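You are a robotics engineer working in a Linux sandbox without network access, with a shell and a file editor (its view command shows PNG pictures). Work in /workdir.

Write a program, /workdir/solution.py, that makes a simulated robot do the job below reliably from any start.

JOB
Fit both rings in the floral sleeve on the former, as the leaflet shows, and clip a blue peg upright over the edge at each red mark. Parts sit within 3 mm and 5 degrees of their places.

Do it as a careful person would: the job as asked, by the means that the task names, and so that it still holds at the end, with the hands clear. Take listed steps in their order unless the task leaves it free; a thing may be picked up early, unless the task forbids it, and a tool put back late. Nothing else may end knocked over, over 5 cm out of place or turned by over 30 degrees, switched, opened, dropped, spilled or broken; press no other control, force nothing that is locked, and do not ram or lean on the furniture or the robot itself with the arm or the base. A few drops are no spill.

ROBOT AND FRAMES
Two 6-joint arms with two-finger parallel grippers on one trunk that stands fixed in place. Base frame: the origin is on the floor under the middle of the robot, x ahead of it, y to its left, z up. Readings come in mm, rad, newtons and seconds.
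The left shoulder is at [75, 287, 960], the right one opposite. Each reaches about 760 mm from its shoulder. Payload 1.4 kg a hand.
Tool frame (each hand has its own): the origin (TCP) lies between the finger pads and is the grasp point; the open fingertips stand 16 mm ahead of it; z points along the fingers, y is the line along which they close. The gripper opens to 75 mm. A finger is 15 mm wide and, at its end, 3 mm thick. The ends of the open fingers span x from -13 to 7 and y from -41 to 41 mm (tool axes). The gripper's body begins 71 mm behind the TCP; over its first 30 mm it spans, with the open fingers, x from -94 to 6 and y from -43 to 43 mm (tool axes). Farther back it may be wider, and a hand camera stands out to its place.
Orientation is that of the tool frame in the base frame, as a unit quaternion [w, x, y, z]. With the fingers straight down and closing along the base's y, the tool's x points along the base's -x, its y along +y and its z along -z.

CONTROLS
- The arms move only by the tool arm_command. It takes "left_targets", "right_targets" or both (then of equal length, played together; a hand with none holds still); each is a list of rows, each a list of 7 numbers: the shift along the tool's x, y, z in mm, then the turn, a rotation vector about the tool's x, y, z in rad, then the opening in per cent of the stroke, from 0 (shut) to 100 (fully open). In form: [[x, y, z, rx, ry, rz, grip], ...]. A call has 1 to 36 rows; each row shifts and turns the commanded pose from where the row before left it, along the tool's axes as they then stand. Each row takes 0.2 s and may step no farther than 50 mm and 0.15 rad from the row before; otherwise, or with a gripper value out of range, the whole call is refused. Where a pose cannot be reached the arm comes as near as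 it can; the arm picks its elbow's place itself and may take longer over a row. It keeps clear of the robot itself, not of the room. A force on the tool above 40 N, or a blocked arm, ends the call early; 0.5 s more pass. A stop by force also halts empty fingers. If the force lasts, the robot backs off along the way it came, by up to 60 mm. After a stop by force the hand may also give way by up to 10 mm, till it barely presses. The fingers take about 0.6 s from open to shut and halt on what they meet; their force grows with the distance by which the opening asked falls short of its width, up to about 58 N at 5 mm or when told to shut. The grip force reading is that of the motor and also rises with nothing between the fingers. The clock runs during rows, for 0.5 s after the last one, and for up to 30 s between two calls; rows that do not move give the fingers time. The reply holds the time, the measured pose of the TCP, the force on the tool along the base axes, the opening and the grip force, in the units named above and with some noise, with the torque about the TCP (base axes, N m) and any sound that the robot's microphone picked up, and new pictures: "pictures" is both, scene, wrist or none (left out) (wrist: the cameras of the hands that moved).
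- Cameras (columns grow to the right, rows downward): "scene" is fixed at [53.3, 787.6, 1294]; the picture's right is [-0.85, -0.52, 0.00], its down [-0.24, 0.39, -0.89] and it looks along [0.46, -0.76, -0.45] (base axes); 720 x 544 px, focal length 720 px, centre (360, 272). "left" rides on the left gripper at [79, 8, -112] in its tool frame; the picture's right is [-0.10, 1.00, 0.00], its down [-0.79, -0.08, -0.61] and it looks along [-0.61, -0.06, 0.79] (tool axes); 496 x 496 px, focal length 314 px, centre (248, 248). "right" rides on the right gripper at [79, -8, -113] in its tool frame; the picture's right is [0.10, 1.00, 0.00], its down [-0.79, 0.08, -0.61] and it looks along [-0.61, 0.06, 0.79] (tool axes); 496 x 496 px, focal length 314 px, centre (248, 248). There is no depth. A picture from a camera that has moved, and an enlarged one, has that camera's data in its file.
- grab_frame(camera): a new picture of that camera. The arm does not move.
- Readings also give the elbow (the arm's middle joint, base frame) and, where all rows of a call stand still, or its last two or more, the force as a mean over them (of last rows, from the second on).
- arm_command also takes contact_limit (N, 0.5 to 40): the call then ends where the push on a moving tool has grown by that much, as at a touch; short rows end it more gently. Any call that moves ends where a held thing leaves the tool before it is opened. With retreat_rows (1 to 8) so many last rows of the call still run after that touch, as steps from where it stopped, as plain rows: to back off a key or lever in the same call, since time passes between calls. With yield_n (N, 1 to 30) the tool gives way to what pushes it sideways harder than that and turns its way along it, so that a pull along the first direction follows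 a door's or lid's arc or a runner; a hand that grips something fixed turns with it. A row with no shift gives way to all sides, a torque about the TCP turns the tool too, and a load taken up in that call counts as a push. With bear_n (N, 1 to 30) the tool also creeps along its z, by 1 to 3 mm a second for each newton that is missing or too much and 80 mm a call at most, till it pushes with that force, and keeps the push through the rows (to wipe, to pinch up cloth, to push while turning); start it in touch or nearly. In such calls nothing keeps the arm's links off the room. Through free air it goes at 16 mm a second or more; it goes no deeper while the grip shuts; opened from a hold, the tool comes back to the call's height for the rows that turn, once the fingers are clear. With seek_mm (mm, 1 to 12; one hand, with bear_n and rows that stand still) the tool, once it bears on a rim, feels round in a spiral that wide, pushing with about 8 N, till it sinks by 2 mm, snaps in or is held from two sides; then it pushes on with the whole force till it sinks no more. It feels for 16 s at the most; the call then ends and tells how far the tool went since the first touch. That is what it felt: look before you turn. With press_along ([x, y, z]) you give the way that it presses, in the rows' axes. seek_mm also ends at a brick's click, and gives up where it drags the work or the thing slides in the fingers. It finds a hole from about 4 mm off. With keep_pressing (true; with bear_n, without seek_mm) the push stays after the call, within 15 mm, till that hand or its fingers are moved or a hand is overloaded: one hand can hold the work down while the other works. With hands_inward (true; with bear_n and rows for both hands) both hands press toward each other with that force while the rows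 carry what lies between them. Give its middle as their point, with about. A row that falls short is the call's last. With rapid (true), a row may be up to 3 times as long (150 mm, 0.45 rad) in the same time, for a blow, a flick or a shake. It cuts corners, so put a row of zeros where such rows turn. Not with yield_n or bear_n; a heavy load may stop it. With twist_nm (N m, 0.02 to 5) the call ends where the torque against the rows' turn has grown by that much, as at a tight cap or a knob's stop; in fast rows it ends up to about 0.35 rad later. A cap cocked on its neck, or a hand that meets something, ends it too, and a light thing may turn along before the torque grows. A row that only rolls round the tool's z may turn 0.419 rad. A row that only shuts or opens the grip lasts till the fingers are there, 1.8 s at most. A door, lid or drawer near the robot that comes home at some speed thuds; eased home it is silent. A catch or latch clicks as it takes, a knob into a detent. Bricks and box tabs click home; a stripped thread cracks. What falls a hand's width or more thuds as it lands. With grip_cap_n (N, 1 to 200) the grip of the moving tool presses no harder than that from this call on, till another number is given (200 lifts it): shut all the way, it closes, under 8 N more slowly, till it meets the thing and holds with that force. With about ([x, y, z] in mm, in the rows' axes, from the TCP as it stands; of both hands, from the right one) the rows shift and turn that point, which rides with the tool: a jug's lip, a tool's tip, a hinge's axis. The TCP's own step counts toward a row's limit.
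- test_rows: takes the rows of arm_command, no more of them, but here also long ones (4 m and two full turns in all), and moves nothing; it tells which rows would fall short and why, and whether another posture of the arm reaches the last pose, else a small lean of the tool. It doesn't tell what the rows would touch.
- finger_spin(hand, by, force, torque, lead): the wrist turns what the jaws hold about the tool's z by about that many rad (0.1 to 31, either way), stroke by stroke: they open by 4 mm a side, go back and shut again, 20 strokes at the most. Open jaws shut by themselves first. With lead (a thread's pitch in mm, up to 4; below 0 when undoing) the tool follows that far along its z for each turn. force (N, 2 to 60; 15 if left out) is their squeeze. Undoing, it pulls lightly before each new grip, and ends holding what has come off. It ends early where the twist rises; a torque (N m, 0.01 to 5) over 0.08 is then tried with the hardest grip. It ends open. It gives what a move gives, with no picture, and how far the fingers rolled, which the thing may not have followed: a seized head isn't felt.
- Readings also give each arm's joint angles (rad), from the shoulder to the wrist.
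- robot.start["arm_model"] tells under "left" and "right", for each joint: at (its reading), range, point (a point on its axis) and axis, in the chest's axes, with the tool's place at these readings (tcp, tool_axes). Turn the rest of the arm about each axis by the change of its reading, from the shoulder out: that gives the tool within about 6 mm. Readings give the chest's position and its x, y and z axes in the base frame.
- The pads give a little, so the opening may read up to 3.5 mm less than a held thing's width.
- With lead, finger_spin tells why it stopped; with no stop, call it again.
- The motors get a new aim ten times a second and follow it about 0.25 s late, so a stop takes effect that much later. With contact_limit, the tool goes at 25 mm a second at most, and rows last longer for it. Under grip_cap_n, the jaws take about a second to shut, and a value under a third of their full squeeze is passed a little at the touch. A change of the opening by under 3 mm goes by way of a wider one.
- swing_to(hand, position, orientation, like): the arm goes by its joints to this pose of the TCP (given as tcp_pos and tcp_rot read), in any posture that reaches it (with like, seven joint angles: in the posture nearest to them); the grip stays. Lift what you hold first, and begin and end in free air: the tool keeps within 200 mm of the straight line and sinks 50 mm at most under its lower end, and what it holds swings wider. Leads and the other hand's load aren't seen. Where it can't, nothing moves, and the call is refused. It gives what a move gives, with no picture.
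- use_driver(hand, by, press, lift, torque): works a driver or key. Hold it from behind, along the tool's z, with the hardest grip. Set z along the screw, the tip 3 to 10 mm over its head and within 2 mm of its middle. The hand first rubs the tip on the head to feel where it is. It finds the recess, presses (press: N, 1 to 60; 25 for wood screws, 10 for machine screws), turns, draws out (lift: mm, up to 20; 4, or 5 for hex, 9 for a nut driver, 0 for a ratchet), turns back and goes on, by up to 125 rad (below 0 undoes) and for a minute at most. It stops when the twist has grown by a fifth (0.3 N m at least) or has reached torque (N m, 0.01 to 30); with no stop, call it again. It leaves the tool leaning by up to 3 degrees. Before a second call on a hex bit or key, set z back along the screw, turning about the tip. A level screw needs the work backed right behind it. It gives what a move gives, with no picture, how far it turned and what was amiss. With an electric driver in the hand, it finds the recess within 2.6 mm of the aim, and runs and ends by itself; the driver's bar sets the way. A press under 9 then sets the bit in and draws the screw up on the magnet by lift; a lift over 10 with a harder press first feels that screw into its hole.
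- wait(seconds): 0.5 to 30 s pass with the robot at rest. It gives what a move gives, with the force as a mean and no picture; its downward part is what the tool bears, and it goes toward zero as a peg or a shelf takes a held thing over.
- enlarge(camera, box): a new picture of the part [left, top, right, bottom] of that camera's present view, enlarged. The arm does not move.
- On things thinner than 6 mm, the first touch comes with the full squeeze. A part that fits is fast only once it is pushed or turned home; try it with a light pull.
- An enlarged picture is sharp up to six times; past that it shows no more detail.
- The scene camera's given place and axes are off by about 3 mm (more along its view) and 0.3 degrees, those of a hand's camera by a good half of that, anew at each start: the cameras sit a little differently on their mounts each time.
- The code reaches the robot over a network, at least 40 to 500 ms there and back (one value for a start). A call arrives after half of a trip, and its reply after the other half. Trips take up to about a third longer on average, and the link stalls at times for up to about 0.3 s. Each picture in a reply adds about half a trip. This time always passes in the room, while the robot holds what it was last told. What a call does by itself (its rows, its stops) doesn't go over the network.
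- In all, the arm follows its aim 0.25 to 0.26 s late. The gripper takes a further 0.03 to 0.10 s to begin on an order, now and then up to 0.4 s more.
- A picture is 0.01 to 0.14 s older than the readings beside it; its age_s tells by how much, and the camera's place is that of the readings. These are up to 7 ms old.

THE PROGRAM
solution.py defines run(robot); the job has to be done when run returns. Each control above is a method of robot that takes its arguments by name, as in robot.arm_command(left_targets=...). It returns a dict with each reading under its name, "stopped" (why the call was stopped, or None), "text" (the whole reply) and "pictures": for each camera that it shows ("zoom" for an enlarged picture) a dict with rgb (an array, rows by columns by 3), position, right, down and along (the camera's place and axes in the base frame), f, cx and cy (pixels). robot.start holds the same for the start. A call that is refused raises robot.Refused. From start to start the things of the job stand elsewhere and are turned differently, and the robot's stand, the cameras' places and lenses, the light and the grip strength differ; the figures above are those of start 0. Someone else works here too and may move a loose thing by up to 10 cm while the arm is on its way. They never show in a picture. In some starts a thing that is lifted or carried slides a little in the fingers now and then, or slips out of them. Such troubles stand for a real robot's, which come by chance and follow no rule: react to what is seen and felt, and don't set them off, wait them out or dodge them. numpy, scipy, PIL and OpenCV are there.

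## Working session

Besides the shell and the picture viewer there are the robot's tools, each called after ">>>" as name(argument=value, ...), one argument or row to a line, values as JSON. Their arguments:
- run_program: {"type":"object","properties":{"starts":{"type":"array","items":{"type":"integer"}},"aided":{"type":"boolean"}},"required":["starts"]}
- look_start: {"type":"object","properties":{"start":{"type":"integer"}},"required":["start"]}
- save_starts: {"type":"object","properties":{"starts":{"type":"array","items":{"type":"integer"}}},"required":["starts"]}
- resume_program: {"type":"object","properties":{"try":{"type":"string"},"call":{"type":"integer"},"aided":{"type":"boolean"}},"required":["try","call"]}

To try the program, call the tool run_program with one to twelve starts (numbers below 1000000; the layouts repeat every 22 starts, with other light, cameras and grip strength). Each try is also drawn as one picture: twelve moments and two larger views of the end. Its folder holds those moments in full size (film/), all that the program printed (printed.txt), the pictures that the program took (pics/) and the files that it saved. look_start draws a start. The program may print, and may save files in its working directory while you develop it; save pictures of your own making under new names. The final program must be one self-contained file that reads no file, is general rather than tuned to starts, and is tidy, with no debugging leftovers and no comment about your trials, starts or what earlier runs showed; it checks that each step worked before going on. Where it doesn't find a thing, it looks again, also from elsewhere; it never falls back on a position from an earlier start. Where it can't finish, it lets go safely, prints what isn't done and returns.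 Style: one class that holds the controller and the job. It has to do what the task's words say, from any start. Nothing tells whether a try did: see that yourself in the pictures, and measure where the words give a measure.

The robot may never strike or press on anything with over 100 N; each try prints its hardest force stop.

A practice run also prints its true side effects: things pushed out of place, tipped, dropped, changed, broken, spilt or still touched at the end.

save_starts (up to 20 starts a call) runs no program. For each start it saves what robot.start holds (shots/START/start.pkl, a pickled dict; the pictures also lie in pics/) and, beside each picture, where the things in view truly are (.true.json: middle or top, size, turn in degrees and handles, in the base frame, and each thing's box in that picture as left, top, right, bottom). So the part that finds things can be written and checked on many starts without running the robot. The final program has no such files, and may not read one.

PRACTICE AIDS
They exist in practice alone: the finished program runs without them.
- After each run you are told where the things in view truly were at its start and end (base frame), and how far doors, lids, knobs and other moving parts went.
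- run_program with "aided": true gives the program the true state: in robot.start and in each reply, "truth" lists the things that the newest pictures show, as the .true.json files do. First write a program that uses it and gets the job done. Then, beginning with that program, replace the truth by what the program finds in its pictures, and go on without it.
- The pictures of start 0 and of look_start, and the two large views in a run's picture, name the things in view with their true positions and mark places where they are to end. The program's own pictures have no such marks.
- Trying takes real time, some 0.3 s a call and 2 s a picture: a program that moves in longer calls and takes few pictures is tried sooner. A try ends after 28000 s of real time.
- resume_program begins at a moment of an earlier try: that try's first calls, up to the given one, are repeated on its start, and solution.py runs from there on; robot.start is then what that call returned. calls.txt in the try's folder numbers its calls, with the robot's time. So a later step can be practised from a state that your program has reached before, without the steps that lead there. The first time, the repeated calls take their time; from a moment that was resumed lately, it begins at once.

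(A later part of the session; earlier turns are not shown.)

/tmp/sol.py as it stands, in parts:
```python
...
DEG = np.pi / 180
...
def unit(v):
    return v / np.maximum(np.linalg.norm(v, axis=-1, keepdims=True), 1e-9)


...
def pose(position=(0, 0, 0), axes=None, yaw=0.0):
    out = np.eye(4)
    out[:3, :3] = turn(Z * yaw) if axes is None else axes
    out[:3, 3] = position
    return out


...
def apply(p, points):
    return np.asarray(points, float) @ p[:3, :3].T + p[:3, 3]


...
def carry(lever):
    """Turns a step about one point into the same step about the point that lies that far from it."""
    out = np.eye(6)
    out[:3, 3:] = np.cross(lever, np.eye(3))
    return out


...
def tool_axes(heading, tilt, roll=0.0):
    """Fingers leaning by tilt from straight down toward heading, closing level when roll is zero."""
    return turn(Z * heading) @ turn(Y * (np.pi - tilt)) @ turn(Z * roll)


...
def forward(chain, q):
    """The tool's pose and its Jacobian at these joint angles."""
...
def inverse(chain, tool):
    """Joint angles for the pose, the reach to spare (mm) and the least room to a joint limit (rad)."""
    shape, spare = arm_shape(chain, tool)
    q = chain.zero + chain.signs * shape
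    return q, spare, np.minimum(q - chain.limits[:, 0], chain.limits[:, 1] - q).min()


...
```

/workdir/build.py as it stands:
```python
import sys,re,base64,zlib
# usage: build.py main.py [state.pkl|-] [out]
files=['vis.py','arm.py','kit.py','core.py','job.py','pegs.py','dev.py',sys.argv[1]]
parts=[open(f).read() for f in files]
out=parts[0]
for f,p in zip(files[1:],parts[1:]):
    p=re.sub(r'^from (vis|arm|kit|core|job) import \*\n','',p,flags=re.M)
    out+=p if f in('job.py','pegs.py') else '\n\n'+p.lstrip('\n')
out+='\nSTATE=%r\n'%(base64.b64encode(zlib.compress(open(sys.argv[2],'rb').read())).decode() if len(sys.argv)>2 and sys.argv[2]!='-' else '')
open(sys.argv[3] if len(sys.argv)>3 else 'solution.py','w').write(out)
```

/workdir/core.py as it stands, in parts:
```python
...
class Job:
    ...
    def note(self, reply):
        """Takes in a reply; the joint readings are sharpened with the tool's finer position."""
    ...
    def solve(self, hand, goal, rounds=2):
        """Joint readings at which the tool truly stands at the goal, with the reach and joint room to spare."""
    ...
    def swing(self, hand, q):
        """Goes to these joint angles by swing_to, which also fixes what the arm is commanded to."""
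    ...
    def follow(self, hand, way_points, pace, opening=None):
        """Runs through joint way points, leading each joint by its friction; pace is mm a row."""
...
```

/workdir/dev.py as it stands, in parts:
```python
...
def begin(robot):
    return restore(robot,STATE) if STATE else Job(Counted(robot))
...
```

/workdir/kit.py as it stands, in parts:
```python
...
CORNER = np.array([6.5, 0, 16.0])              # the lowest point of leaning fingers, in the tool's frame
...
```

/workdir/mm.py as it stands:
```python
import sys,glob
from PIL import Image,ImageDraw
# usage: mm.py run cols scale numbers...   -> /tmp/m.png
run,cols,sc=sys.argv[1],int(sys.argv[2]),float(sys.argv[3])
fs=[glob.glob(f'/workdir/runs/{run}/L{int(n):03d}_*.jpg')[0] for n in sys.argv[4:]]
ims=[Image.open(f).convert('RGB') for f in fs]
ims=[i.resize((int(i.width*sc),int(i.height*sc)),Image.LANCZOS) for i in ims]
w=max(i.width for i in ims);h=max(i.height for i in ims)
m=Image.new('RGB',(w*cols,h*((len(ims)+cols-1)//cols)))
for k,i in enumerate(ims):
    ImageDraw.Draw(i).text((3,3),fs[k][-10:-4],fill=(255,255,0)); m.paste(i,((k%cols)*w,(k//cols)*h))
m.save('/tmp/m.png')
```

```bash
cd /workdir && for s in 1 9 11; do echo "=== $s"; grep -E "TRUE|#####|SUNK|TROUBLE|peg placed|SLID|slide|STOP" runs/030_start$s/log.txt | awk '{ if ($3=="TRUE") { lastT=$0 } else { if ($3=="#####" && lastT!="") {print lastT; lastT=""} print } }' | cut -c1-170 | sed -e 's/trail.*//' | grep -v "##### turn" ; done
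```

```text
=== 1
[0 t0] ##### survey
[6 t7] ##### fit_plain_ring
[36 t46] ##### fit_sleeve
[70 t81] ##### fit_spoked_ring
[106 t121] TRUE sleeve [684.0, -61.0, 829.0] ring [684. -60. 888.] 
[112 t131] SUNK right ahead,side,up [ 0.6  1.4 -1.5] [ 0.7 -0.6 -0.2] spare 34 
[116 t136] TRUE sleeve [683.0, -59.0, 829.0] ring [683. -59. 888.] 
[116 t136] ##### clip_peg right 4
[132 t165] SUNK right ahead,side,up [ 0.7 -1.5 -1.8] [-0.2 -0.5  0.9] spare 44 
[138 t169] peg placed 4 [ 0.31 -0.59  0.59] [-1.   -0.29  3.29] 83 0.78
[138 t169] TRUE sleeve [683.0, -60.0, 829.0] ring [683. -59. 888.] 4:-0.5
[142 t181] SUNK left ahead,side,up [ 0.9  0.3 -1.3] [ 1.8 -4.3  0.3] spare 54 
[148 t187] TRUE sleeve [685.0, -59.0, 829.0] ring [686. -58. 888.] 3:+0.5
[148 t187] ##### clip_peg right 5
[165 t218] SUNK right ahead,side,up [ 0.3 -1.3 -0.2] [ 0.2 -0.   0.5] spare 33 
[169 t220] peg placed 5 [-0.01 -1.01 -2.04] [-0.64  0.1   1.26] 74 0.82
[169 t220] TRUE sleeve [686.0, -59.0, 829.0] ring [686. -59. 888.] 4:+0.5 5:-2.5
[169 t220] ##### clip_peg right 6
[185 t246] SUNK right ahead,side,up [-0.5 -0.9 -0.1] [ 0.4 -0.4 -0.1] spare 38 
[189 t248] peg placed 6 [ 0.17  0.37 -1.78] [-0.6   0.15  1.12] 88 0.89
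[189 t248] TRUE sleeve [686.0, -59.0, 829.0] ring [686. -59. 888.] 4:+0.5 5:-2.5 6:-2.5
[193 t256] SUNK right ahead,side,up [ 1.5  1.1 -2.6] [ 0.6 -0.3 -0.2] spare 30 
[200 t264] TRUE sleeve [683.0, -59.0, 829.0] ring [684. -59. 888.] 2:+0.5 3:-1.5 4:-2.5
[200 t264] ##### clip_peg right 7
[217 t293] SUNK right ahead,side,up [ 0.2  0.2 -1.5] [-0.  -0.8  0.2] spare 48 
[221 t295] peg placed 7 [ 0.25  0.54 -3.46] [-1.03  0.58  1.77] 82 0.84
[232 t305] peg placed 7 [-0.04 -0.65 -0.28] [-0.67 -0.38  2.35] 80 0.89
[232 t305] TRUE sleeve [683.0, -59.0, 829.0] ring [684. -59. 888.] 4:+0.5 5:-1.5 6:-2.5 7:-0.5
[236 t317] SUNK left ahead,side,up [1.  1.1 0.1] [ 2.1 -4.5  0.2] spare 55 
[243 t324] TRUE sleeve [684.0, -59.0, 830.0] ring [685. -59. 888.] 3:+0.5 4:-1.5 5:-2.5 6:-0.5
[243 t324] ##### clip_peg right 8
[261 t355] SUNK right ahead,side,up [ 0.5 -0.4 -2.5] [-0.3 -0.4 -0.5] spare 34 
[266 t358] peg placed 8 [0.28 0.61 0.37] [-0.57 -0.17  0.55] 68 0.9
[266 t358] TRUE sleeve [684.0, -60.0, 830.0] ring [685. -59. 888.] 4:+0.5 5:-1.5 6:-1.5 7:-0.5 8:+0.5
[266 t358] ##### clip_peg right 0
[286 t387] SUNK right ahead,side,up [ 0.1 -0.1 -1.3] [-0.1  0.3 -0.3] spare 35 
[290 t389] peg placed 0 [ 0.65  0.43 -2.35] [0.15 1.2  2.08] 82 0.72
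[306 t403] peg placed 0 [ 0.53  0.94 -1.4 ] [-0.01  0.81  1.08] 91 0.85
[306 t403] TRUE sleeve [684.0, -60.0, 830.0] ring [685. -59. 888.] 0:-1.5 4:+1.5 5:-1.5 6:-1.5 7:+0.5 8:+1.5
[310 t411] SUNK right ahead,side,up [-0.7  0.2 -1.5] [ 0.9 -0.5 -0. ] spare 34 
[314 t416] TRUE sleeve [682.0, -58.0, 831.0] ring [683. -59. 888.] 2:+1.5 3:-0.5 4:-1.5 5:+0.5 6:+1.5 7:-0.5
[314 t416] ##### clip_peg right 1
[332 t446] SUNK right ahead,side,up [ 0.3 -1.1 -0.1] [-0.2 -0.9  0.3] spare 44 
[336 t448] peg placed 1 [ 0.46 -0.03 -1.57] [-1.47  0.54  1.33] 83 0.75
[336 t448] TRUE sleeve [682.0, -58.0, 831.0] ring [683. -59. 888.] 0:-0.5 1:+0.5 4:+2.5 5:-0.5 6:-0.5 7:+0.5 8:+1.5
[340 t460] SUNK left ahead,side,up [ 0.6 -0.9 -0.6] [ 1.8 -3.5  0.3] spare 52 
[347 t467] TRUE sleeve [685.0, -58.0, 831.0] ring [686. -59. 889.] 0:+1.5 3:+2.5 4:+0.5 5:-0.5 6:+1.5 7:+2.5 8:+0.5
[347 t467] ##### clip_peg right 2
[348 t474] slide 1 -167.0 -235.0 -85.0 30.0
[378 t516] SUNK right ahead,side,up [ 0.6  0.1 -2.4] [ 0.1 -0.6 -0.6] spare 40 
[385 t520] peg placed 2 [ 0.49  0.84 -1.46] [-0.65  0.54  0.13] 66 0.73
[385 t520] TRUE sleeve [685.0, -58.0, 832.0] ring [686. -59. 889.] 0:+0.5 1:+1.5 2:+1.5 4:+3.5 5:+1.5 6:+0.5 7:+1.5 8:+2.5
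[385 t520] ##### clip_peg right 3
[385 t520] slide 0 -136.0 -205.0 -85.0 20.0
[407 t552] SLID
[411 t556] SLID
[413 t560] SUNK right ahead,side,up [-1.2 -0.4 -2.2] [-0.8  0.3 -0.4] spare 36 
[418 t563] peg placed 3 [ 0.51  2.03 -0.47] [0.59 0.04 2.16] 90 0.89
[421 t569] peg placed 4 [0.21 0.2  1.48] [-1.31 -0.49  0.32] 44 0.98
[421 t569] peg placed 5 [ 0.22 -0.46 -0.86] [-1.48 -0.4   1.83] 64 0.89
[421 t569] peg placed 6 [-0.64  0.54 -2.72] [-1.27  0.36  1.02] 50 0.92
[421 t569] peg placed 7 [-0.3  -0.29 -0.12] [-0.92  0.61  0.86] 57 0.75
[421 t569] peg placed 8 [0.06 1.34 0.84] [-1.72 -0.88 -0.89] 42 0.86
[421 t569] peg placed 0 [ 0.73  1.31 -2.07] [-0.98 -0.11  2.11] 28 1.0
[421 t569] peg placed 1 [ 0.55  0.59 -0.74] [-2.21 -0.01 -1.4 ] 64 0.84
[421 t569] peg placed 2 [ 0.88  1.4  -1.59] [-1.03  0.48 -0.37] 54 0.87
[421 t569] peg placed 3 [ 0.38  2.18 -0.39] [ 0.56 -0.07  2.5 ] 43 0.98
=== 9
[0 t0] ##### survey
[6 t9] ##### fit_plain_ring
[45 t67] ##### fit_sleeve
[75 t111] ##### fit_spoked_ring
[100 t150] TRUE sleeve [584.0, -110.0, 829.0] ring [ 584. -110.  888.] 
[104 t161] SUNK right ahead,side,up [-0.4 -1.2  1.3] [ 2.  -1.3  0.3] spare 81 
[108 t168] TRUE sleeve [586.0, -112.0, 829.0] ring [ 586. -111.  888.] 
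[108 t168] ##### clip_peg right 4
[124 t200] SUNK right ahead,side,up [-0.1 -2.  -0. ] [ 0.1 -0.2  0.1] spare 41 
[128 t203] peg placed 4 [-0.33  0.21 -0.35] [-0.92 -0.61  1.66] 94 0.98
[128 t203] TRUE sleeve [586.0, -112.0, 829.0] ring [ 586. -111.  888.] 4:-0.5
[132 t217] SUNK left ahead,side,up [1.6 1.6 2.5] [ 0.3 -1.8  0.1] spare 42 
[137 t224] TRUE sleeve [585.0, -109.0, 829.0] ring [ 585. -109.  888.] 3:-0.5
[137 t224] ##### clip_peg right 5
[157 t265] SUNK right ahead,side,up [ 0.1 -0.4 -0.1] [-0.2 -0.3  0.4] spare 42 
[161 t268] peg placed 5 [-0.23  0.76 -0.88] [-0.54 -0.6   0.94] 86 0.99
[161 t268] TRUE sleeve [585.0, -110.0, 829.0] ring [ 586. -109.  888.] 4:-0.5 5:-1.5
[161 t268] ##### clip_peg right 6
[176 t300] SUNK right ahead,side,up [-0.8 -1.2  0.4] [ 0.3 -0.8 -0.3] spare 67 
[180 t302] peg placed 6 [0.18 1.18 0.24] [-0.99 -0.39  1.89] 87 0.98
[180 t302] TRUE sleeve [586.0, -110.0, 829.0] ring [ 585. -109.  888.] 4:-0.5 5:-1.5 6:-0.5
[183 t311] SUNK right ahead,side,up [-0.1  0.6  0.5] [ 1.5 -0.9  0.8] spare 79 
[187 t318] TRUE sleeve [582.0, -109.0, 829.0] ring [ 583. -109.  888.] 2:-0.5 3:-0.5 4:-0.5
[187 t318] ##### clip_peg right 7
[202 t352] SUNK right ahead,side,up [ 0.2 -0.8 -2.3] [-0.   0.1  0.4] spare 42 
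[209 t358] peg placed 7 [ 0.44  0.55 -3.45] [-0.45  0.34  0.8 ] 86 0.94
[227 t380] peg placed 7 [ 0.2   0.83 -0.34] [ 0.18 -0.26  1.42] 86 0.99
[227 t380] TRUE sleeve [582.0, -110.0, 829.0] ring [ 583. -109.  888.] 4:-0.5 5:-0.5 6:-0.5 7:-0.5
[232 t395] SUNK left ahead,side,up [0.5 1.5 1.8] [ 0.9 -2.2  0. ] spare 48 
[236 t401] TRUE sleeve [584.0, -109.0, 830.0] ring [ 585. -109.  888.] 3:+0.5 4:-0.5 5:+0.5 6:+0.5
[236 t401] ##### clip_peg right 8
[251 t435] SUNK right ahead,side,up [ 0.8 -0.5  0.8] [ 0.4 -0.1  0.2] spare 38 
[255 t438] peg placed 8 [ 0.2  -0.49  0.32] [-0.14 -0.23  0.72] 86 0.99
[255 t438] TRUE sleeve [585.0, -109.0, 830.0] ring [ 585. -109.  888.] 4:+0.5 5:-0.5 6:+0.5 7:+0.5 8:+0.5
[255 t438] ##### clip_peg right 0
[269 t468] SUNK right ahead,side,up [-0.2 -0.3  1.6] [ 0.2 -0.6 -0.4] spare 64 
[273 t471] peg placed 0 [0.63 0.11 0.88] [-1.06  0.08  1.49] 86 0.99
[273 t471] TRUE sleeve [585.0, -109.0, 830.0] ring [ 585. -109.  888.] 0:+1.5 4:+0.5 5:-0.5 6:+0.5 7:+0.5 8:+0.5
[278 t482] SUNK right ahead,side,up [ 0.9 -0.3  0.9] [ 1.6 -1.3 -0. ] spare 80 
[282 t489] TRUE sleeve [582.0, -108.0, 830.0] ring [ 583. -109.  888.] 2:+1.5 3:+0.5 4:+0.5 5:+0.5 6:+1.5 7:+1.5
[282 t489] ##### clip_peg right 1
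[297 t518] SUNK right ahead,side,up [ 1.5 -0.5  1.2] [ 0.  -0.2  0.5] spare 43 
[301 t522] peg placed 1 [ 0.73 -0.41 -0.23] [-0.66  0.15  1.06] 87 0.97
[301 t522] TRUE sleeve [582.0, -108.0, 830.0] ring [ 583. -109.  888.] 0:+1.5 1:+1.5 4:+1.5 5:+0.5 6:+0.5 7:+0.5 8:+1.5
[305 t536] SUNK left ahead,side,up [0.1 0.3 0.5] [ 0.9 -2.3  0.1] spare 49 
[310 t543] TRUE sleeve [584.0, -108.0, 831.0] ring [ 585. -109.  888.] 0:+1.5 3:+1.5 4:+1.5 5:+1.5 6:+0.5 7:+1.5 8:+1.5
[310 t543] ##### clip_peg right 2
[328 t584] SUNK right ahead,side,up [ 2.1 -0.5  1.3] [-0.1 -0.1  0.1] spare 40 
[333 t588] peg placed 2 [0.68 1.12 0.21] [-0.    0.09  1.35] 88 0.95
[333 t588] TRUE sleeve [584.0, -109.0, 831.0] ring [ 585. -110.  888.] 0:+2.5 1:+2.5 2:+2.5 4:+2.5 5:+1.5 6:+1.5 8:+1.5
[333 t588] ##### clip_peg right 3
[346 t618] SUNK right ahead,side,up [-0.6  0.1  1. ] [ 0.1 -0.2 -0.2] spare 60 
[350 t620] peg placed 3 [0.88 0.11 0.79] [-0.81 -0.2   2.17] 81 0.98
[353 t627] peg placed 4 [0.16 1.27 0.87] [ 0.4  -0.51 -0.29] 44 0.86
[353 t627] peg placed 5 [0.51 1.62 0.54] [-0.36  0.16  0.94] 56 0.95
[353 t627] peg placed 6 [-0.17  1.4   0.73] [-0.64 -0.39  0.19] 46 0.96
[353 t627] peg placed 7 [-0.33  0.93  0.91] [ 0.69 -0.13 -1.17] 52 0.79
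[353 t627] peg placed 8 [ 0.12 -0.26  1.27] [ 0.13 -0.79 -2.98] 38 0.89
[353 t627] peg placed 0 [0.42 0.03 0.98] [-0.16 -0.26 -0.92] 38 0.84
[353 t627] peg placed 1 [ 1.19 -0.18  0.67] [ 0.13  0.88 -1.18] 87 0.97
[353 t627] peg placed 2 [0.84 1.39 0.08] [0.36 0.26 0.76] 52 0.83
[353 t627] peg placed 3 [0.57 0.16 0.92] [-0.7  -0.02  2.39] 52 0.96
=== 11
[0 t0] ##### survey
[6 t6] ##### fit_plain_ring
[34 t43] ##### fit_sleeve
[62 t75] ##### fit_spoked_ring
[77 t95] SLID
[98 t115] TRUE sleeve [684.0, 39.0, 829.0] ring [684.  40. 889.] 
[104 t125] SUNK right ahead,side,up [ 0.9  1.2 -0.6] [ 2.8 -3.2  0.1] spare 39 
[109 t131] TRUE sleeve [682.0, 39.0, 829.0] ring [683.  39. 888.] 
[109 t131] ##### clip_peg right 4
[124 t158] SUNK right ahead,side,up [-0.6  0.4 -0.6] [ 0.3 -0.8 -0.2] spare 32 
[128 t160] peg placed 4 [ 0.17  0.74 -1.88] [-0.27  0.18  0.8 ] 66 0.86
[128 t160] TRUE sleeve [683.0, 39.0, 829.0] ring [683.  39. 888.] 4:-2.5
[132 t172] SUNK left ahead,side,up [ 0.6  1.1 -0.9] [ 2.  -1.6  0.3] spare 39 
[136 t178] TRUE sleeve [685.0, 41.0, 829.0] ring [685.  41. 888.] 2:-2.5
[136 t178] ##### clip_peg left 5
[150 t199] SUNK left ahead,side,up [-0.6  0.5  0.9] [-0.2 -0.6  0.2] spare 40 
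[154 t201] peg placed 5 [ 0.62  1.41 -2.03] [-1.51  0.02 -3.92] 78 0.77
[172 t217] peg placed 5 [-0.04  1.05 -1.59] [ 0.29  0.14 -4.18] 81 0.78
[172 t217] TRUE sleeve [685.0, 40.0, 829.0] ring [685.  41. 888.] 4:-2.5 5:-2.5
[172 t217] ##### clip_peg right 6
[202 t259] SUNK right ahead,side,up [-1.9 -0.3 -2. ] [ 0.2 -0.6  0.2] spare 30 
[209 t264] peg placed 6 [ 0.53  1.57 -3.75] [-0.35  0.39  0.17] 58 0.81
[222 t275] peg placed 6 [ 0.24  1.18 -1.37] [-0.89  0.04 -0.1 ] 58 0.91
[222 t275] TRUE sleeve [686.0, 40.0, 829.0] ring [685.  41. 888.] 4:-1.5 5:-2.5 6:-1.5
[226 t282] SUNK right ahead,side,up [ 0.1  1.3 -0.5] [ 2.2 -2.5 -0.1] spare 36 
[232 t289] TRUE sleeve [683.0, 40.0, 829.0] ring [683.  41. 888.] 3:-1.5 4:-2.5 5:-1.5
[232 t289] ##### clip_peg right 7
[232 t289] slide 6 -322.0 -385.0 85.0 20.0
[258 t334] SUNK right ahead,side,up [0.1 0.2 3.9] [ 0.3 -1.3  0.1] spare 33 
[264 t337] peg placed 7 [ 0.32  1.04 -1.11] [-0.62  0.38  0.83] 63 0.83
[264 t337] TRUE sleeve [683.0, 40.0, 830.0] ring [683.  41. 888.] 4:-1.5 5:-2.5 6:-1.5 7:-1.5
[271 t351] SUNK left ahead,side,up [-0.6 -0.5 -0.1] [ 1.8 -0.9  0. ] spare 35 
[275 t357] TRUE sleeve [684.0, 41.0, 830.0] ring [685.  41. 888.] 2:-0.5 3:-1.5 4:-0.5 5:-0.5
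[275 t357] ##### clip_peg left 8
[291 t380] SUNK left ahead,side,up [-0.3 -0.5  2. ] [ 0.2 -1.   0.2] spare 40 
[296 t383] peg placed 8 [ 0.47  0.07 -1.25] [-1.37  0.16 -3.39] 84 0.69
[296 t383] TRUE sleeve [684.0, 41.0, 830.0] ring [685.  41. 888.] 4:-0.5 5:-1.5 6:-0.5 7:-0.5 8:-0.5
[296 t383] ##### clip_peg right 0
[297 t388] slide 5 -291.0 -385.0 85.0 20.0
[328 t434] SUNK right ahead,side,up [-1.5  0.8 -2.2] [ 0.5 -1.6 -0. ] spare 41 
[335 t438] peg placed 0 [ 0.8   1.6  -2.45] [-1.18  0.18 -0.35] 55 0.84
[349 t451] peg placed 0 [ 0.91  1.26 -2.67] [-0.68  0.64 -0.46] 53 0.83
[360 t462] peg placed 0 [ 0.63  0.9  -0.03] [-1.04  0.4   0.3 ] 54 0.91
[360 t462] TRUE sleeve [684.0, 41.0, 831.0] ring [685.  42. 888.] 0:+1.5 4:+0.5 5:-0.5 6:+0.5 7:+0.5 8:+0.5
[365 t469] SUNK right ahead,side,up [-1.2 -0.4  1.2] [ 2.  -2.3 -0.1] spare 35 
[373 t482] SUNK right ahead,side,up [-1.   0.8  0.2] [ 0.  -2.3  0. ] spare 44 
[379 t488] TRUE sleeve [681.0, 42.0, 832.0] ring [683.  42. 889.] 0:+2.5 4:+1.5 5:+0.5 6:+1.5 7:+1.5 8:+0.5
[379 t488] ##### clip_peg right 1
[379 t488] slide 4 -260.0 -385.0 85.0 20.0
[408 t536] SUNK right ahead,side,up [-2.5  0.2  0.3] [ 0.6 -2.4  0.2] spare 44 
[419 t544] peg placed 1 [ 1.02  0.18 -1.4 ] [-0.75 -0.01  0.67] 64 0.84
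[419 t544] TRUE sleeve [681.0, 41.0, 832.0] ring [683.  42. 889.] 0:+2.5 1:+1.5 4:+2.5 5:+1.5 6:+1.5 7:+1.5 8:+1.5
[423 t556] SUNK left ahead,side,up [-2.7 -3.4  1.9] [ 1.9 -1.5  0.5] spare 38 
[428 t562] TRUE sleeve [684.0, 42.0, 833.0] ring [685.  41. 889.] 2:+3.5 3:+1.5 4:+2.5 5:+2.5 6:+1.5 7:+3.5 8:+1.5
[428 t562] ##### clip_peg left 2
[445 t588] SUNK left ahead,side,up [-0.1  0.1  0.2] [ 0.4 -0.7 -0. ] spare 40 
[449 t590] peg placed 2 [ 0.83 -0.75 -0.14] [-1.73 -0.09 -1.94] 77 0.78
[449 t590] TRUE sleeve [684.0, 42.0, 833.0] ring [685.  41. 889.] 0:+3.5 1:+1.5 2:+2.5 4:+3.5 5:+1.5 6:+2.5 7:+2.5 8:+1.5
[449 t590] ##### clip_peg right 3
[450 t594] slide 3 -229.0 -385.0 85.0 20.0
[476 t636] SUNK right ahead,side,up [-2.1 -0.2 -2.1] [ 0.4 -1.9 -0. ] spare 42 
[486 t643] peg placed 3 [ 0.64 -0.55  0.31] [-0.72 -0.67 -0.61] 69 0.72
[489 t649] peg placed 4 [0.44 2.16 1.14] [-1.53 -0.32 -1.77] 42 0.95
[489 t649] peg placed 5 [ 0.27  1.44 -0.24] [-0.02  0.63  1.51] 44 0.91
[489 t649] peg placed 6 [ 0.41  1.68 -2.34] [-1.88 -0.17  0.71] 48 0.75
[489 t649] peg placed 7 [ 0.16  0.83 -1.46] [-1.41 -0.27  1.28] 41 0.56
[489 t649] peg placed 8 [-0.07  0.66  0.85] [-0.1   0.2  -2.78] 53 0.92
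[489 t649] peg placed 0 [-0.04  0.78 -0.07] [-0.9  -0.11  1.01] 38 0.76
[489 t649] peg placed 1 [ 0.3   0.13 -1.24] [-0.89 -0.42 -0.99] 70 0.94
[489 t649] peg placed 2 [ 0.44  0.02 -0.97] [-0.64 -0.18 -3.51] 44 0.82
[489 t649] peg placed 3 [ 0.75 -0.28  0.52] [-0.51 -0.36 -0.6 ] 49 0.9
```

```bash
cd /workdir && awk -F'[][ ]' '$2>=209 && $2<=226' runs/030_start0/log.txt | grep -v TRUE | cut -c1-120; sed -n 209,226p runs/030_start0/calls.txt | tr '\n' ';'; echo; awk '$1>=209 && $1<=226' runs/030_start0/sends.txt | cut -c1-220;  awk '$1>=313 && $1<=326' runs/030_start0/sends.txt | cut -c1-220; python3 mm.py 030_start0 2 1.3 116 118 115 120
```

```text
[209 t319] grip 6.5 57.9
[212 t326]   L77r sc0.71 [-0.3  0.2  0.3][ 0.1 -0.  -0. ] board:152/0.91 former:111/0.88 sleeve:76/0.92 spoked:205/0.94 
[212 t326]   L77r sc0.66 [ 0.6  1.2 -0.5][ 1.7 -0.4  0.6] load:61/0.84
[213 t326]   L78l sc0.68 [ 0.5 -1.  -0.2][-0.  -0.  -0.1] board:100/0.99 former:287/0.90 sleeve:225/0.90 spoked:328/0.82
[213 t326]   L78l sc0.73 [-0.1 -0.1  0.2][-1.5  1.2 -1.3] load:56/0.93
[215 t331]    settled 1 [ 0.7 -1.8 -2.5] [-0.6 -0.1 -0.2]
[216 t331]   L79r sc0.69 [ 1.9 -0.4  3.2][ 0.3 -0.4 -0.1] board:154/0.93 former:111/0.90 sleeve:76/0.84 spoked:202/0.96 
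[216 t331] SURPRISE right [ 2.07 -0.39  3.35] [ 0.28 -0.34 -0.11]
[216 t331]   L79r sc0.67 [ 0.1  0.1 -0. ][0.  0.  0.1] load:60/0.87
[217 t331]   L80l sc0.69 [ 0.3 -0.2 -0.1][-0. -0.  0.] board:99/1.00 former:286/0.90 sleeve:224/0.93 spoked:327/0.80 8:8
[217 t331]   L80l sc0.74 [-0.3 -0.4  0.2][-0.  0. -0.] load:54/0.91
[217 t331] peg error 22 [-3.13  0.46  5.52] [0.17 0.13 0.16]
[218 t334]    settled 1 [0.5 0.6 1.8] [-0.4 -0.  -0. ]
[219 t334]   L81l sc0.69 [0.1 0.  0.1][-0. -0.  0.] board:96/1.00 former:283/0.90 sleeve:212/0.93 spoked:315/0.79 8:85/0
[219 t334]   L81l sc0.70 [-0.9 -0.5 -0.6][-0.1  0.2 -0. ] load:55/0.87
[219 t334] peg error 22 [-0.16  0.51 -2.5 ] [ 0.54 -0.05  0.06]
[220 t338] SUNK right ahead,side,up [-0.7 -0.5 -1.5] [-0.   0.4 -0. ] spare 33 trail [  1. -23.  18. -20.   1.  -0.]
[220 t338]    settled 0 [ 0.4 -0.7  1.5] [-0.4  0.  -0.1]
[223 t340]   L82l sc0.72 [-0.4  0.4  0.2][-0. -0.  0.] board:157/1.00 former:326/0.93 sleeve:258/0.93 spoked:305/0.82 8:
[224 t340]   L83r sc0.67 [-0.6 -0.5 -3.4][-0.3  0.4 -0.1] board:160/0.90 former:117/0.83 sleeve:80/0.81 spoked:221/0.94 
[224 t340] SURPRISE right [-0.68 -0.54 -3.52] [-0.29  0.32 -0.09]
[224 t340] placed spoked [-0.01 -0.14  0.49] 0.07 221 0.94
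[224 t340] placed sleeve [-0.54 -0.57  0.53] 0.36 80 0.81
[224 t340] peg placed 6 [ 0.13 -0.08 -4.32] [0.55 0.29 1.17] 84 0.86
[226 t344]   L84r sc0.68 [-1.6  1.3 -1.1][-0.1  0.1  0.2] board:166/0.88 former:130/0.85 sleeve:84/0.85 spoked:224/0.94 
209 318.6 s arm_command;210 320.1 s arm_command;211 326.5 s arm_command;212 326.8 s grab_frame;213 327.9 s enlarge;214 329.9 s arm_command;215 330.9 s arm_command;216 331.2 s grab_frame;217 332.2 s enlarge;218 334.4 s arm_command;219 334.7 s enlarge;220 337.5 s arm_command;221 338.7 s arm_command;222 340.2 s arm_command;223 340.5 s enlarge;224 341.7 s grab_frame;225 343.9 s arm_command;226 344.2 s grab_frame;
209 1 1 318.6 0.21433 0.62278 1.65948 0.92122 2.38946 1.66596 0.21578 0.62286 1.65753 0.92975 2.38401 1.6691 -1.2 -0.7 0.5 0.02 0.04 0.01
210 1 3 320.1 0.21592 0.56339 1.60655 1.02446 2.3856 1.66716 0.21808 0.58087 1.61277 1.02115 2.38393 1.67165 -0.1 1.0 -0.6 0.04 -0.02 0.0
211 1 25 326.5 0.61843 0.89272 0.7837 0.52042 1.3964 -0.16492 0.62001 0.87761 0.7907 0.51782 1.401 -0.159 -4.0 -2.7 -1.4 0.01 -0.03 0.02
214 1 1 329.9 0.62356 0.83343 0.87698 0.44727 1.39278 -0.18228 0.61969 0.86582 0.85315 0.47141 1.39506 -0.17296 1.3 0.8 1.0 -0.06 0.06 -0.04
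215 1 1 330.9 0.62658 0.86618 0.83245 0.48789 1.3919 -0.18607 0.62258 0.85898 0.84104 0.48896 1.39465 -0.182 -5.3 -4.1 -1.5 0.02 0.0 0.0
218 1 1 334.4 0.63048 0.8614 0.86421 0.45836 1.4007 -0.17081 0.62673 0.86253 0.85522 0.4679 1.39817 -0.17529 3.1 2.6 1.2 0.01 0.01 0.0
220 1 5 337.5 0.6271 0.83 0.97796 0.35173 1.39884 -0.17623 0.62645 0.85268 0.96001 0.37216 1.39812 -0.17605 4.0 2.5 1.2 0.0 0.0 -0.04
221 1 1 338.7 0.6271 0.83 0.97796 0.35173 1.39884 -0.17623 0.6264 0.84637 0.97439 0.36019 1.39825 -0.17626 1.7 0.2 -0.1 -0.03 0.0 0.01
222 1 3 340.2 0.62677 0.86799 0.86121 0.46911 1.39892 -0.1772 0.62625 0.84636 0.88547 0.45238 1.39621 -0.17509 -3.4 -3.5 -1.2 0.02 -0.07 0.01
225 1 3 343.9 0.62931 0.87743 0.8463 0.47381 1.40511 -0.19917 0.63054 0.87408 0.84523 0.48528 1.40663 -0.19005 2.0 0.9 -0.1 0.02 0.04 0.0
313 1 3 487.2 0.36711 0.67692 1.4231 1.25792 2.35394 1.89292 0.36895 0.6874 1.43598 1.25317 2.34961 1.89722 0.8 0.0 -0.7 -0.01 0.0 -0.01
314 1 23 493.2 0.61709 0.88807 0.78388 0.52201 1.38911 -0.17219 0.61748 0.87927 0.77101 0.53455 1.39785 -0.16407 -3.6 -2.7 -0.7 0.0 0.02 -0.07
317 1 2 497.2 0.62005 0.84606 0.84841 0.46589 1.37982 -0.19454 0.62049 0.87272 0.83598 0.48505 1.3858 -0.1829 4.1 3.6 0.6 0.01 0.01 -0.02
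318 1 1 498.3 0.62055 0.87309 0.81393 0.49721 1.37801 -0.1972 0.62055 0.86877 0.81676 0.49886 1.38054 -0.19384 1.0 0.7 0.8 0.01 0.03 -0.01
319 1 1 499.3 0.62079 0.87033 0.83486 0.47491 1.3798 -0.18355 0.62141 0.87121 0.82027 0.49012 1.38121 -0.18489 -0.5 -0.9 0.0 -0.03 0.0 0.02
322 1 5 503.5 0.62061 0.83868 0.94867 0.377 1.38446 -0.18611 0.61991 0.85861 0.94225 0.3844 1.37886 -0.18512 3.1 1.6 0.4 -0.01 0.01 0.01
323 1 1 504.6 0.62563 0.85861 0.93029 0.39857 1.38465 -0.19092 0.62373 0.85453 0.94396 0.38929 1.38057 -0.18489 1.7 -0.2 1.1 0.06 0.04 0.04
324 1 1 505.8 0.62563 0.85861 0.93029 0.39857 1.38465 -0.19092 0.62367 0.85305 0.93214 0.40091 1.3807 -0.18519 -1.5 -1.0 -0.1 0.04 0.01 0.04
325 1 3 507.2 0.62273 0.88436 0.80084 0.51866 1.38369 -0.1869 0.62124 0.86406 0.82237 0.50129 1.37892 -0.18493 -3.0 -0.7 -1.4 0.0 -0.04 0.0
```

View /tmp/m.png

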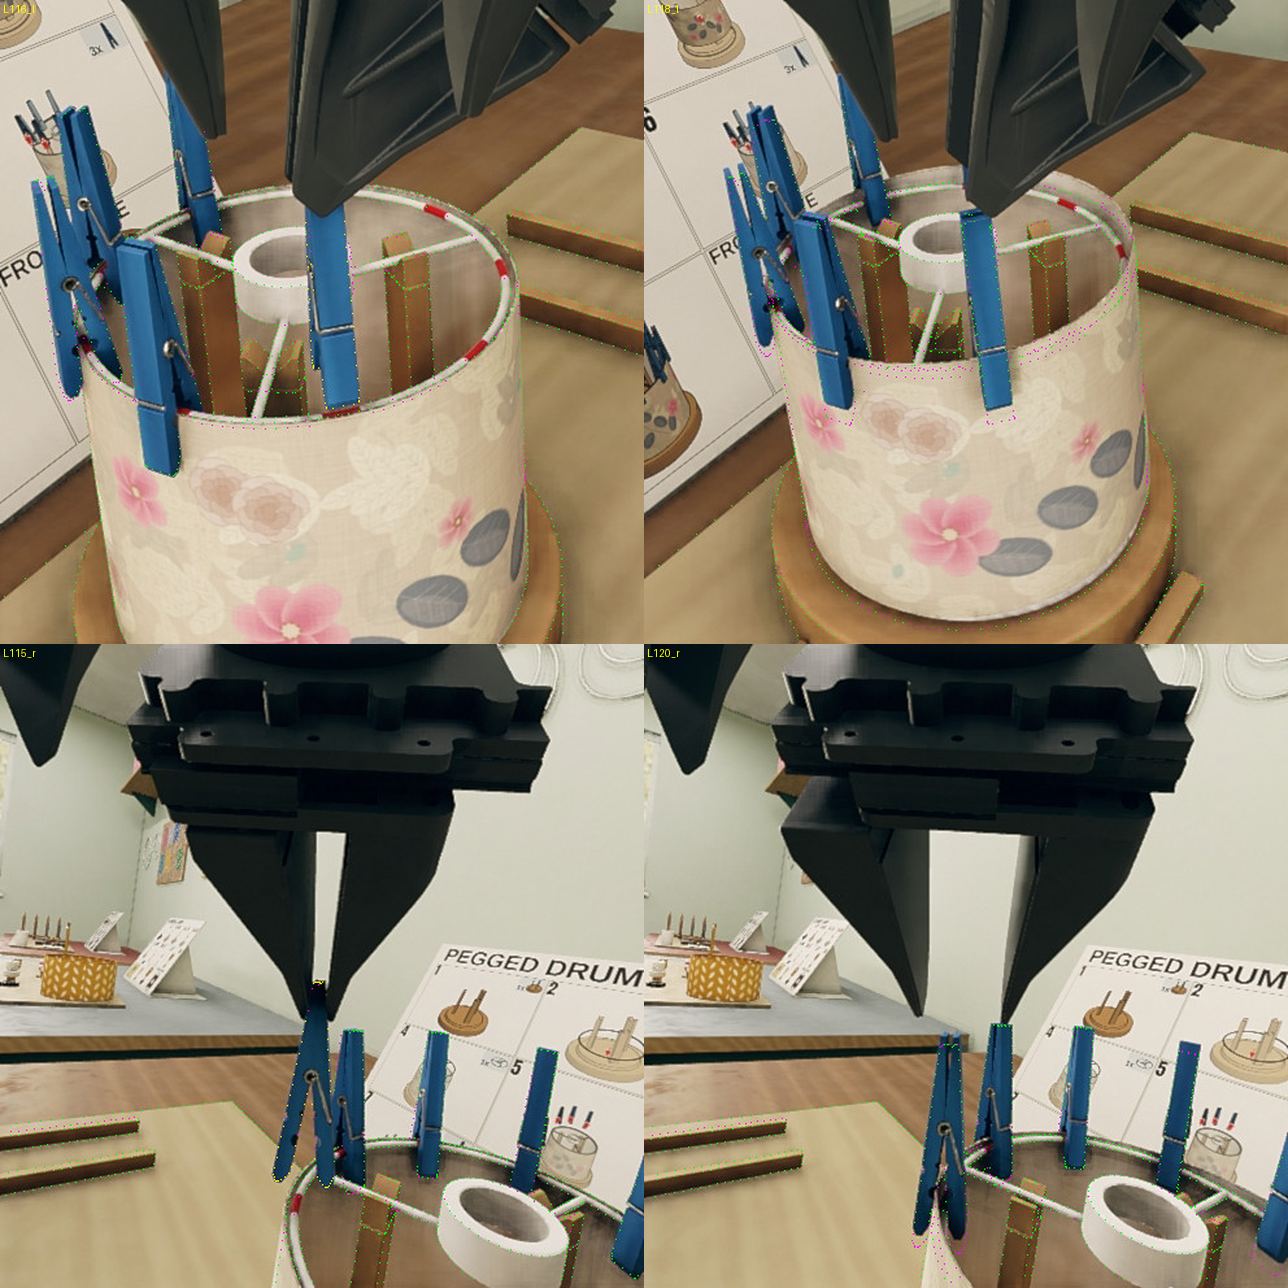

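```bash
cd /workdir && ls -t runs | head -30 | tr '\n' ' '; echo; ls -lt *.py | head -24 | awk '{print $5,$8,$9}' | tr '\n' ';'; echo; cat m9.py | head -50; cat arm.py; grep -l "wait(" *.py
```

```text
030_start0 030_start11 030_start1 030_start9 029_start1 028_start0 028_start1 027_start0 027_start1 026_start1 026_start0 026_start9 026_start11 025_start0 025_start4 025_start17 024_start4 024_start2 024_start1 024_start13 024_start14 024_start17 024_start16 024_start0 024_start3 024_start9 024_start11 024_start8 023_start0 022_start0 
103282 02:46 solution.py;39 02:46 m2.py;2839 02:46 dry.py;5889 02:46 dev.py;17790 02:46 pegs.py;6955 02:46 kit.py;24510 02:46 core.py;956 02:37 m9.py;721 02:36 sg8.py;650 02:35 ex2.py;1908 02:30 m8.py;1721 02:29 sg7.py;1307 02:27 sg6.py;857 02:14 sg5.py;805 02:12 sg4.py;1524 02:12 sg3.py;657 02:11 sg2.py;738 02:11 sg1.py;1090 02:09 r9.py;1792 02:08 cr3.py;1123 01:39 m7.py;20513 01:34 job.py;24344 01:30 vis.py;3278 01:30 arm.py;
def run(robot):
    j=begin(robot); hand='right'; arm=j.arms[hand]
    def T(): return forward(arm.chain,arm.q)[0]
    for tag,row in (('x .04',[.04,0,0,0,0,0]),('x -.04',[-.04,0,0,0,0,0]),('rz .0004',[0,0,0,0,0,.0004]),('rz -.0004',[0,0,0,0,0,-.0004]),('rz .00004',[0,0,0,0,0,.00004])):
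        a=T()
        for _ in range(8 if '00004' not in tag else 24): j.note(j.robot.arm_command(right_targets=[row+[100]]*36))
        s=inv(a)@T(); print(tag,s[:3,3],rotvec(s[:3,:3])*1e3)
    # drift with exact rows, out and back
    q0=inverse(arm.chain,pose([450,-300,1030],tool_axes(0,45*DEG)))[0]; j.swing(hand,q0); rng=np.random.default_rng(0)
    for rep in range(12):
        for _ in range(4):
            q1=q0+rng.uniform(-1,1,6)*[.3,.1,.2,.3,.4,.6]
            j.play(hand,list(np.linspace(q0,q1,16)[1:])+list(np.linspace(q1,q0-0.04,14)[1:])+list(np.linspace(q0-0.04,q0,5)[1:]))
        e=offset(forward(arm.chain,q0)[0],T()); print(rep,e[:3],e[3:]*1e3)
from vis import *

JOINTS = [0, 1, 3, 4, 5, 6]


def tool_axes(heading, tilt, roll=0.0):
    """Fingers leaning by tilt from straight down toward heading, closing level when roll is zero."""
    return turn(Z * heading) @ turn(Y * (np.pi - tilt)) @ turn(Z * roll)


def make_chain(start, hand):
    model = start['arm_model'][hand]
    chest = pose(start['chest position'], Rotation.from_matrix(np.array(start['chest axes']).T).as_matrix())
    tool = pose(model['tcp'], Rotation.from_matrix(np.array(model['tool_axes']).T).as_matrix())
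    chain = Rec(at=np.array(model['at'])[JOINTS], limits=np.array(model['range'])[JOINTS], tool=chest @ tool,
                points=apply(chest, np.array(model['point'])[JOINTS]),
                axes=unit(np.array(model['axis'])[JOINTS]) @ chest[:3, :3].T)
    return chain


def forward(chain, q):
    """The tool's pose and its Jacobian at these joint angles."""
    moved, points, axes = np.eye(4), [], []
    for point, axis, angle in zip(chain.points, chain.axes, q - chain.at):
        points.append(moved[:3, :3] @ point + moved[:3, 3])
        axes.append(moved[:3, :3] @ axis)
        spin = turn(axis * angle)
        moved = moved @ pose(point - spin @ point, spin)
    tool = moved @ chain.tool
    return tool, np.r_[np.cross(axes, tool[:3, 3] - np.array(points)).T, np.transpose(axes)]


def arm_shape(chain, tool, lengths=None):
    """Joint angles, up to each joint's sign and zero, that put the tool there, and the reach to spare."""
    wrist = apply(tool, chain.wrist)
    heading = np.arctan2(*(wrist - chain.points[0])[1::-1])
    out, side = spoke(heading), spoke(heading + np.pi / 2)
    z = tool[:3, 2]
    pitch, swing = np.arctan2(z[2], z @ out), np.arcsin(np.clip(z @ side, -1, 1))
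    hinge = np.cos(pitch) * Z - np.sin(pitch) * out
    roll = np.arctan2(tool[:3, 1] @ hinge, -tool[:3, 0] @ hinge)
    upper, fore, link, shoulder = chain.lengths
    x = (wrist - chain.points[0]) @ out - shoulder - link * np.cos(pitch)
    y = wrist[2] - chain.points[1][2] - link * np.sin(pitch)
    spare = upper + fore - np.hypot(x, y)
    x, y = unit(np.array([x, y])) * (upper + fore - max(spare, 3))    # the elbow is never quite straightened
    span = np.hypot(x, y)
    rise = np.arctan2(y, x) + np.arccos(np.clip((upper ** 2 + span ** 2 - fore ** 2) / (2 * upper * span), -1, 1))
    fall = np.arctan2(y - upper * np.sin(rise), x - upper * np.cos(rise))
    return np.array([heading, rise, fall - rise, wrap(pitch - fall), swing, roll]), spare


def calibrate_chain(chain):
    p, a = chain.points, chain.axes
    wrist = p[4] + a[4] * ((p[5] - p[4]) @ a[4])
    chain.wrist = apply(inv(chain.tool), wrist)
    chain.lengths = [np.linalg.norm(v) for v in (p[2] - p[1], p[3] - p[2], wrist - p[3], (p[1] - p[0])[:2])]
    shape = arm_shape(chain, chain.tool)[0]
    chain.signs = np.sign(arm_shape(chain, forward(chain, chain.at + 0.02)[0])[0] - shape)
    chain.zero = chain.at - chain.signs * shape
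    return chain


def inverse(chain, tool):
    """Joint angles for the pose, the reach to spare (mm) and the least room to a joint limit (rad)."""
    shape, spare = arm_shape(chain, tool)
    q = chain.zero + chain.signs * shape
    return q, spare, np.minimum(q - chain.limits[:, 0], chain.limits[:, 1] - q).min()
e5.py
e6.py
e7.py
e8.py
e9.py
exp4.py
m3.py
m7.py
```

```bash
cd /workdir && cat m7.py m8.py; cat sg6.py; ls runs/025_start0 runs/027_start0 | head -30; head -40 runs/025_start0/printed.txt | cut -c1-200
```

```text
def run(robot):
    j=begin(robot)
    def report(tag):
        for k in j.clipped.values(): j.world[k].doubt=j.world[k].doubt+doubt([.2,.2,1],.3)
        j.world['sleeve'].doubt=j.world['sleeve'].doubt+doubt([.2,.2,1],.3)
        j.look('left',Z*105,270)
        j.debug('CREEP',tag,'sleeve',j.world['sleeve'].pose[2,3]-LEDGE,' '.join(f'{m}:{j.world[k].pose[2,3]-RIM-PEG_RISE:+.2f}' for m,k in j.clipped.items()))
    def experiment():
        j.stand_by('right'); j.stand_by('left')
        report('start')
        for k in range(3):
            j.note(j.robot.wait(seconds=30)); report('wait')
        home=j.tool('right')
        for k in range(2):
            t=j.readings['time_s']
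            while j.readings['time_s']<t+28: j.go('right',raised(home,-30),home,raised(home,-30),home,pace=8)
            report('air')
    steps=j.steps
    def more():
        n=0
        for s in steps():
            yield s
            n+=s[0].__name__=='clip_peg'
        yield experiment,
    j.steps=more
    global save
    _save=save
    def save(j,tag):
        s=j.__dict__.pop('steps'); _save(j,tag); j.steps=s
    j.run()
def run(robot):
    j=begin(robot); out=open('exp.txt','w',buffering=1)
    rng=np.random.default_rng(1)
    for hand,q0 in (('right',[0.625,0.78,0.883,0.456,1.412,-0.176]),('left',[0.404,0.78,0.86,0.763,1.939,0.416])):
        arm=j.arms[hand]; q0=np.array(q0); home=arm.q.copy()
        if hand=='right':
            l=j.arms['left']; q=l.q.copy(); q[0]+=0.0
            try: j.swing('left',inverse(l.chain,pose([330,330,1030],tool_axes(0,15*DEG)))[0])
            except Exception as e: print(e)
            left_home=l.q.copy()
        j.swing(hand,q0)
        def J(q=None):
            T,Jm=forward(arm.chain,arm.q if q is None else q); return carry(T[:3,:3]@CORNER)@Jm
        def z(q): return apply(forward(arm.chain,q)[0],CORNER)[2]
        def two(dz,q,ds):
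            q=q.copy()
            p0=apply(forward(arm.chain,q)[0],CORNER); out_=unit((p0-arm.chain.points[0])*[1,1,0]); q[1]+=ds
            for _ in range(4):
                e=p0+Z*dz-apply(forward(arm.chain,q)[0],CORNER); A=np.array([out_,Z])@J(q)[:3,2:4]
                q[2:4]+=np.linalg.solve(A,[e@out_,e[2]])
            return q
        for rep in range(8):
            for ds,n in ((0,4),(12,4),(24,4),(24,2),(-15,4),(-15,2)):
                mid=q0+rng.normal(0,0.004,6)*[0,0,1,1,0,0]
                top=two(12,mid,-ds*0.6e-3); low=two(-20,mid,ds*1e-3)
                lead=FRICTION*np.sign(low-mid)*(np.abs(low-mid)>3e-3)
                j.play(hand,[top-lead]*2)
                j.play(hand,list(np.linspace(top,mid,n+1)[1:]+lead)); a=arm.q.copy()
                j.play(hand,list(np.linspace(mid,low,n+1)[1:]+lead)); b=arm.q.copy()
                print(hand,f'{ds}/{n}',*np.round([z(a)-z(mid),z(b)-z(low)],2),*np.round((low-mid)[1:4]*1e3),*np.round((mid+lead-a)[1:4]*1e3,1),*np.round((low+lead-b)[1:4]*1e3,1),file=out)
        if hand=='right': j.swing(hand,inverse(arm.chain,pose([330,-300,1030],tool_axes(0,15*DEG)))[0])
import pickle,numpy as np,collections
np.set_printoptions(precision=2,suppress=True,linewidth=200)
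R=pickle.load(open('/tmp/sends.pkl','rb'))
F=np.array([3.4,17,8,9.5,5,5.3])*1e-3
seqs=collections.defaultdict(list)
for x in R: seqs[x['run'],x['h']].append(x)
# state: friction state from realised motion
def run(gain,band,Fj,cross=0,slow=0.0):
    out=[]
    for key,xs in seqs.items():
        st=np.zeros(6); off=np.zeros(6); base=np.zeros(6)
        for x in xs:
            dq=x['q']-x['q0']; st=np.clip(st+dq/band,-1,1)
            res=(x['aim']-x['q'])-Fj*st
            e=res-off
            if x['n']<=5 and 15<x['spare']<45 and np.abs(x['aim']-x['aim0']).max()>1e-4 and abs(x['T'][2,3]-980)<25: out.append(np.r_[e*1e3,(x['J'][2,2:4]@e[2:4]),x['n']])
            base=base+slow*(res-base)
            off=base+gain*(res-base) if slow else off+gain*e
    return np.array(out)
for band in (2e-3,5e-3,10e-3):
  for f in (0,4e-3,8e-3):
    Fj=F.copy(); Fj[2:4]=f
    print('band',band,'F',f,[ (g,round(1.4826*np.median(np.abs(run(g,band,Fj)[:,6])),2)) for g in (0,0.15,0.3,0.5,0.7,1.0)])
for g in (0.3,0.5,0.7):
    Fj=F.copy(); Fj[2:4]=4e-3
    o=run(g,5e-3,Fj,slow=0.1); print(g,len(o),1.4826*np.median(np.abs(o[:,6])),1.4826*np.median(np.abs(o[o[:,7]==1,6])),1.4826*np.median(np.abs(o[o[:,7]>2,6])))
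runs/025_start0:
calls.txt
e.txt
film
film.png
log.txt
pics
printed.txt
sends.txt
solution.py

runs/027_start0:
calls.txt
exp.txt
film
film.png
log.txt
pics
printed.txt
sends.txt
solution.py
```

```bash
cd /workdir && sed -n 126,130p runs/030_start11/calls.txt | tr '\n' ';'; cat > ma.py <<'EOF'
def run(robot):
    j=begin(robot); out=open('exp.txt','w',buffering=1)
    r=robot.test_rows(right_targets=[[0,0,0,0,0,0,100]]); print({k:(v if k!='text' else v[:200]) for k,v in r.items()})
    hand='right'; arm=j.arms[hand]
    j.swing('left',inverse(j.arms['left'].chain,pose([330,330,1030],tool_axes(0,15*DEG)))[0])
    def z(q): return apply(forward(arm.chain,q)[0],CORNER)[2]
    def two(dz,q,ds):
        q=q.copy(); T,Jm=forward(arm.chain,q)
        p0=apply(T,CORNER); out_=unit((p0-arm.chain.points[0])*[1,1,0]); q[1]+=ds
        for _ in range(4):
            T,Jm=forward(arm.chain,q)
            e=p0+Z*dz-apply(T,CORNER); A=np.array([out_,Z])@(carry(T[:3,:3]@CORNER)@Jm)[:3,2:4]
            q[2:4]+=np.linalg.solve(A,[e@out_,e[2]])
        return q
    def sample(tag,goal,secs=3.2):
        t0=j.readings['time_s']; rows=[]
        while True:
            rows.append((j.readings['time_s']-t0,z(arm.q)-z(goal),*((arm.q-arm.aim)[1:4]*1e3)))
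            if rows[-1][0]>secs: break
            j.note(robot.enlarge(camera=hand,box=[200,200,290,290]))
        rows=np.array(rows); print('#',tag,'spare',round(inverse(arm.chain,forward(arm.chain,arm.q)[0])[1]),file=out)
        for n,c in zip('tzsew',rows.T): print(n,' '.join(f'{v:5.1f}' for v in c),file=out)
    for q0 in ([0.625,0.875,0.82,0.49,1.39,-0.176],):
        q0=np.array(q0); j.swing(hand,q0)
        for rep in range(2):
            top=two(14,q0,0.012); j.follow(hand,[top-[0,.1,0,0,0,0],top],20); 
            if rep==0: sample('top',top)
            j.follow(hand,[q0],8); sample('mid',q0)
            g=two(3,arm.q,0); j.follow(hand,[g],8); sample('up3',g)
            g=two(-22,arm.q,-0.016); j.follow(hand,[g],4.5); sample('sink',g)
EOF
python3 build.py ma.py
```

```text
126 160.2 s arm_command;127 160.3 s enlarge;128 161.1 s grab_frame;129 165.5 s arm_command;130 169.4 s arm_command;
```

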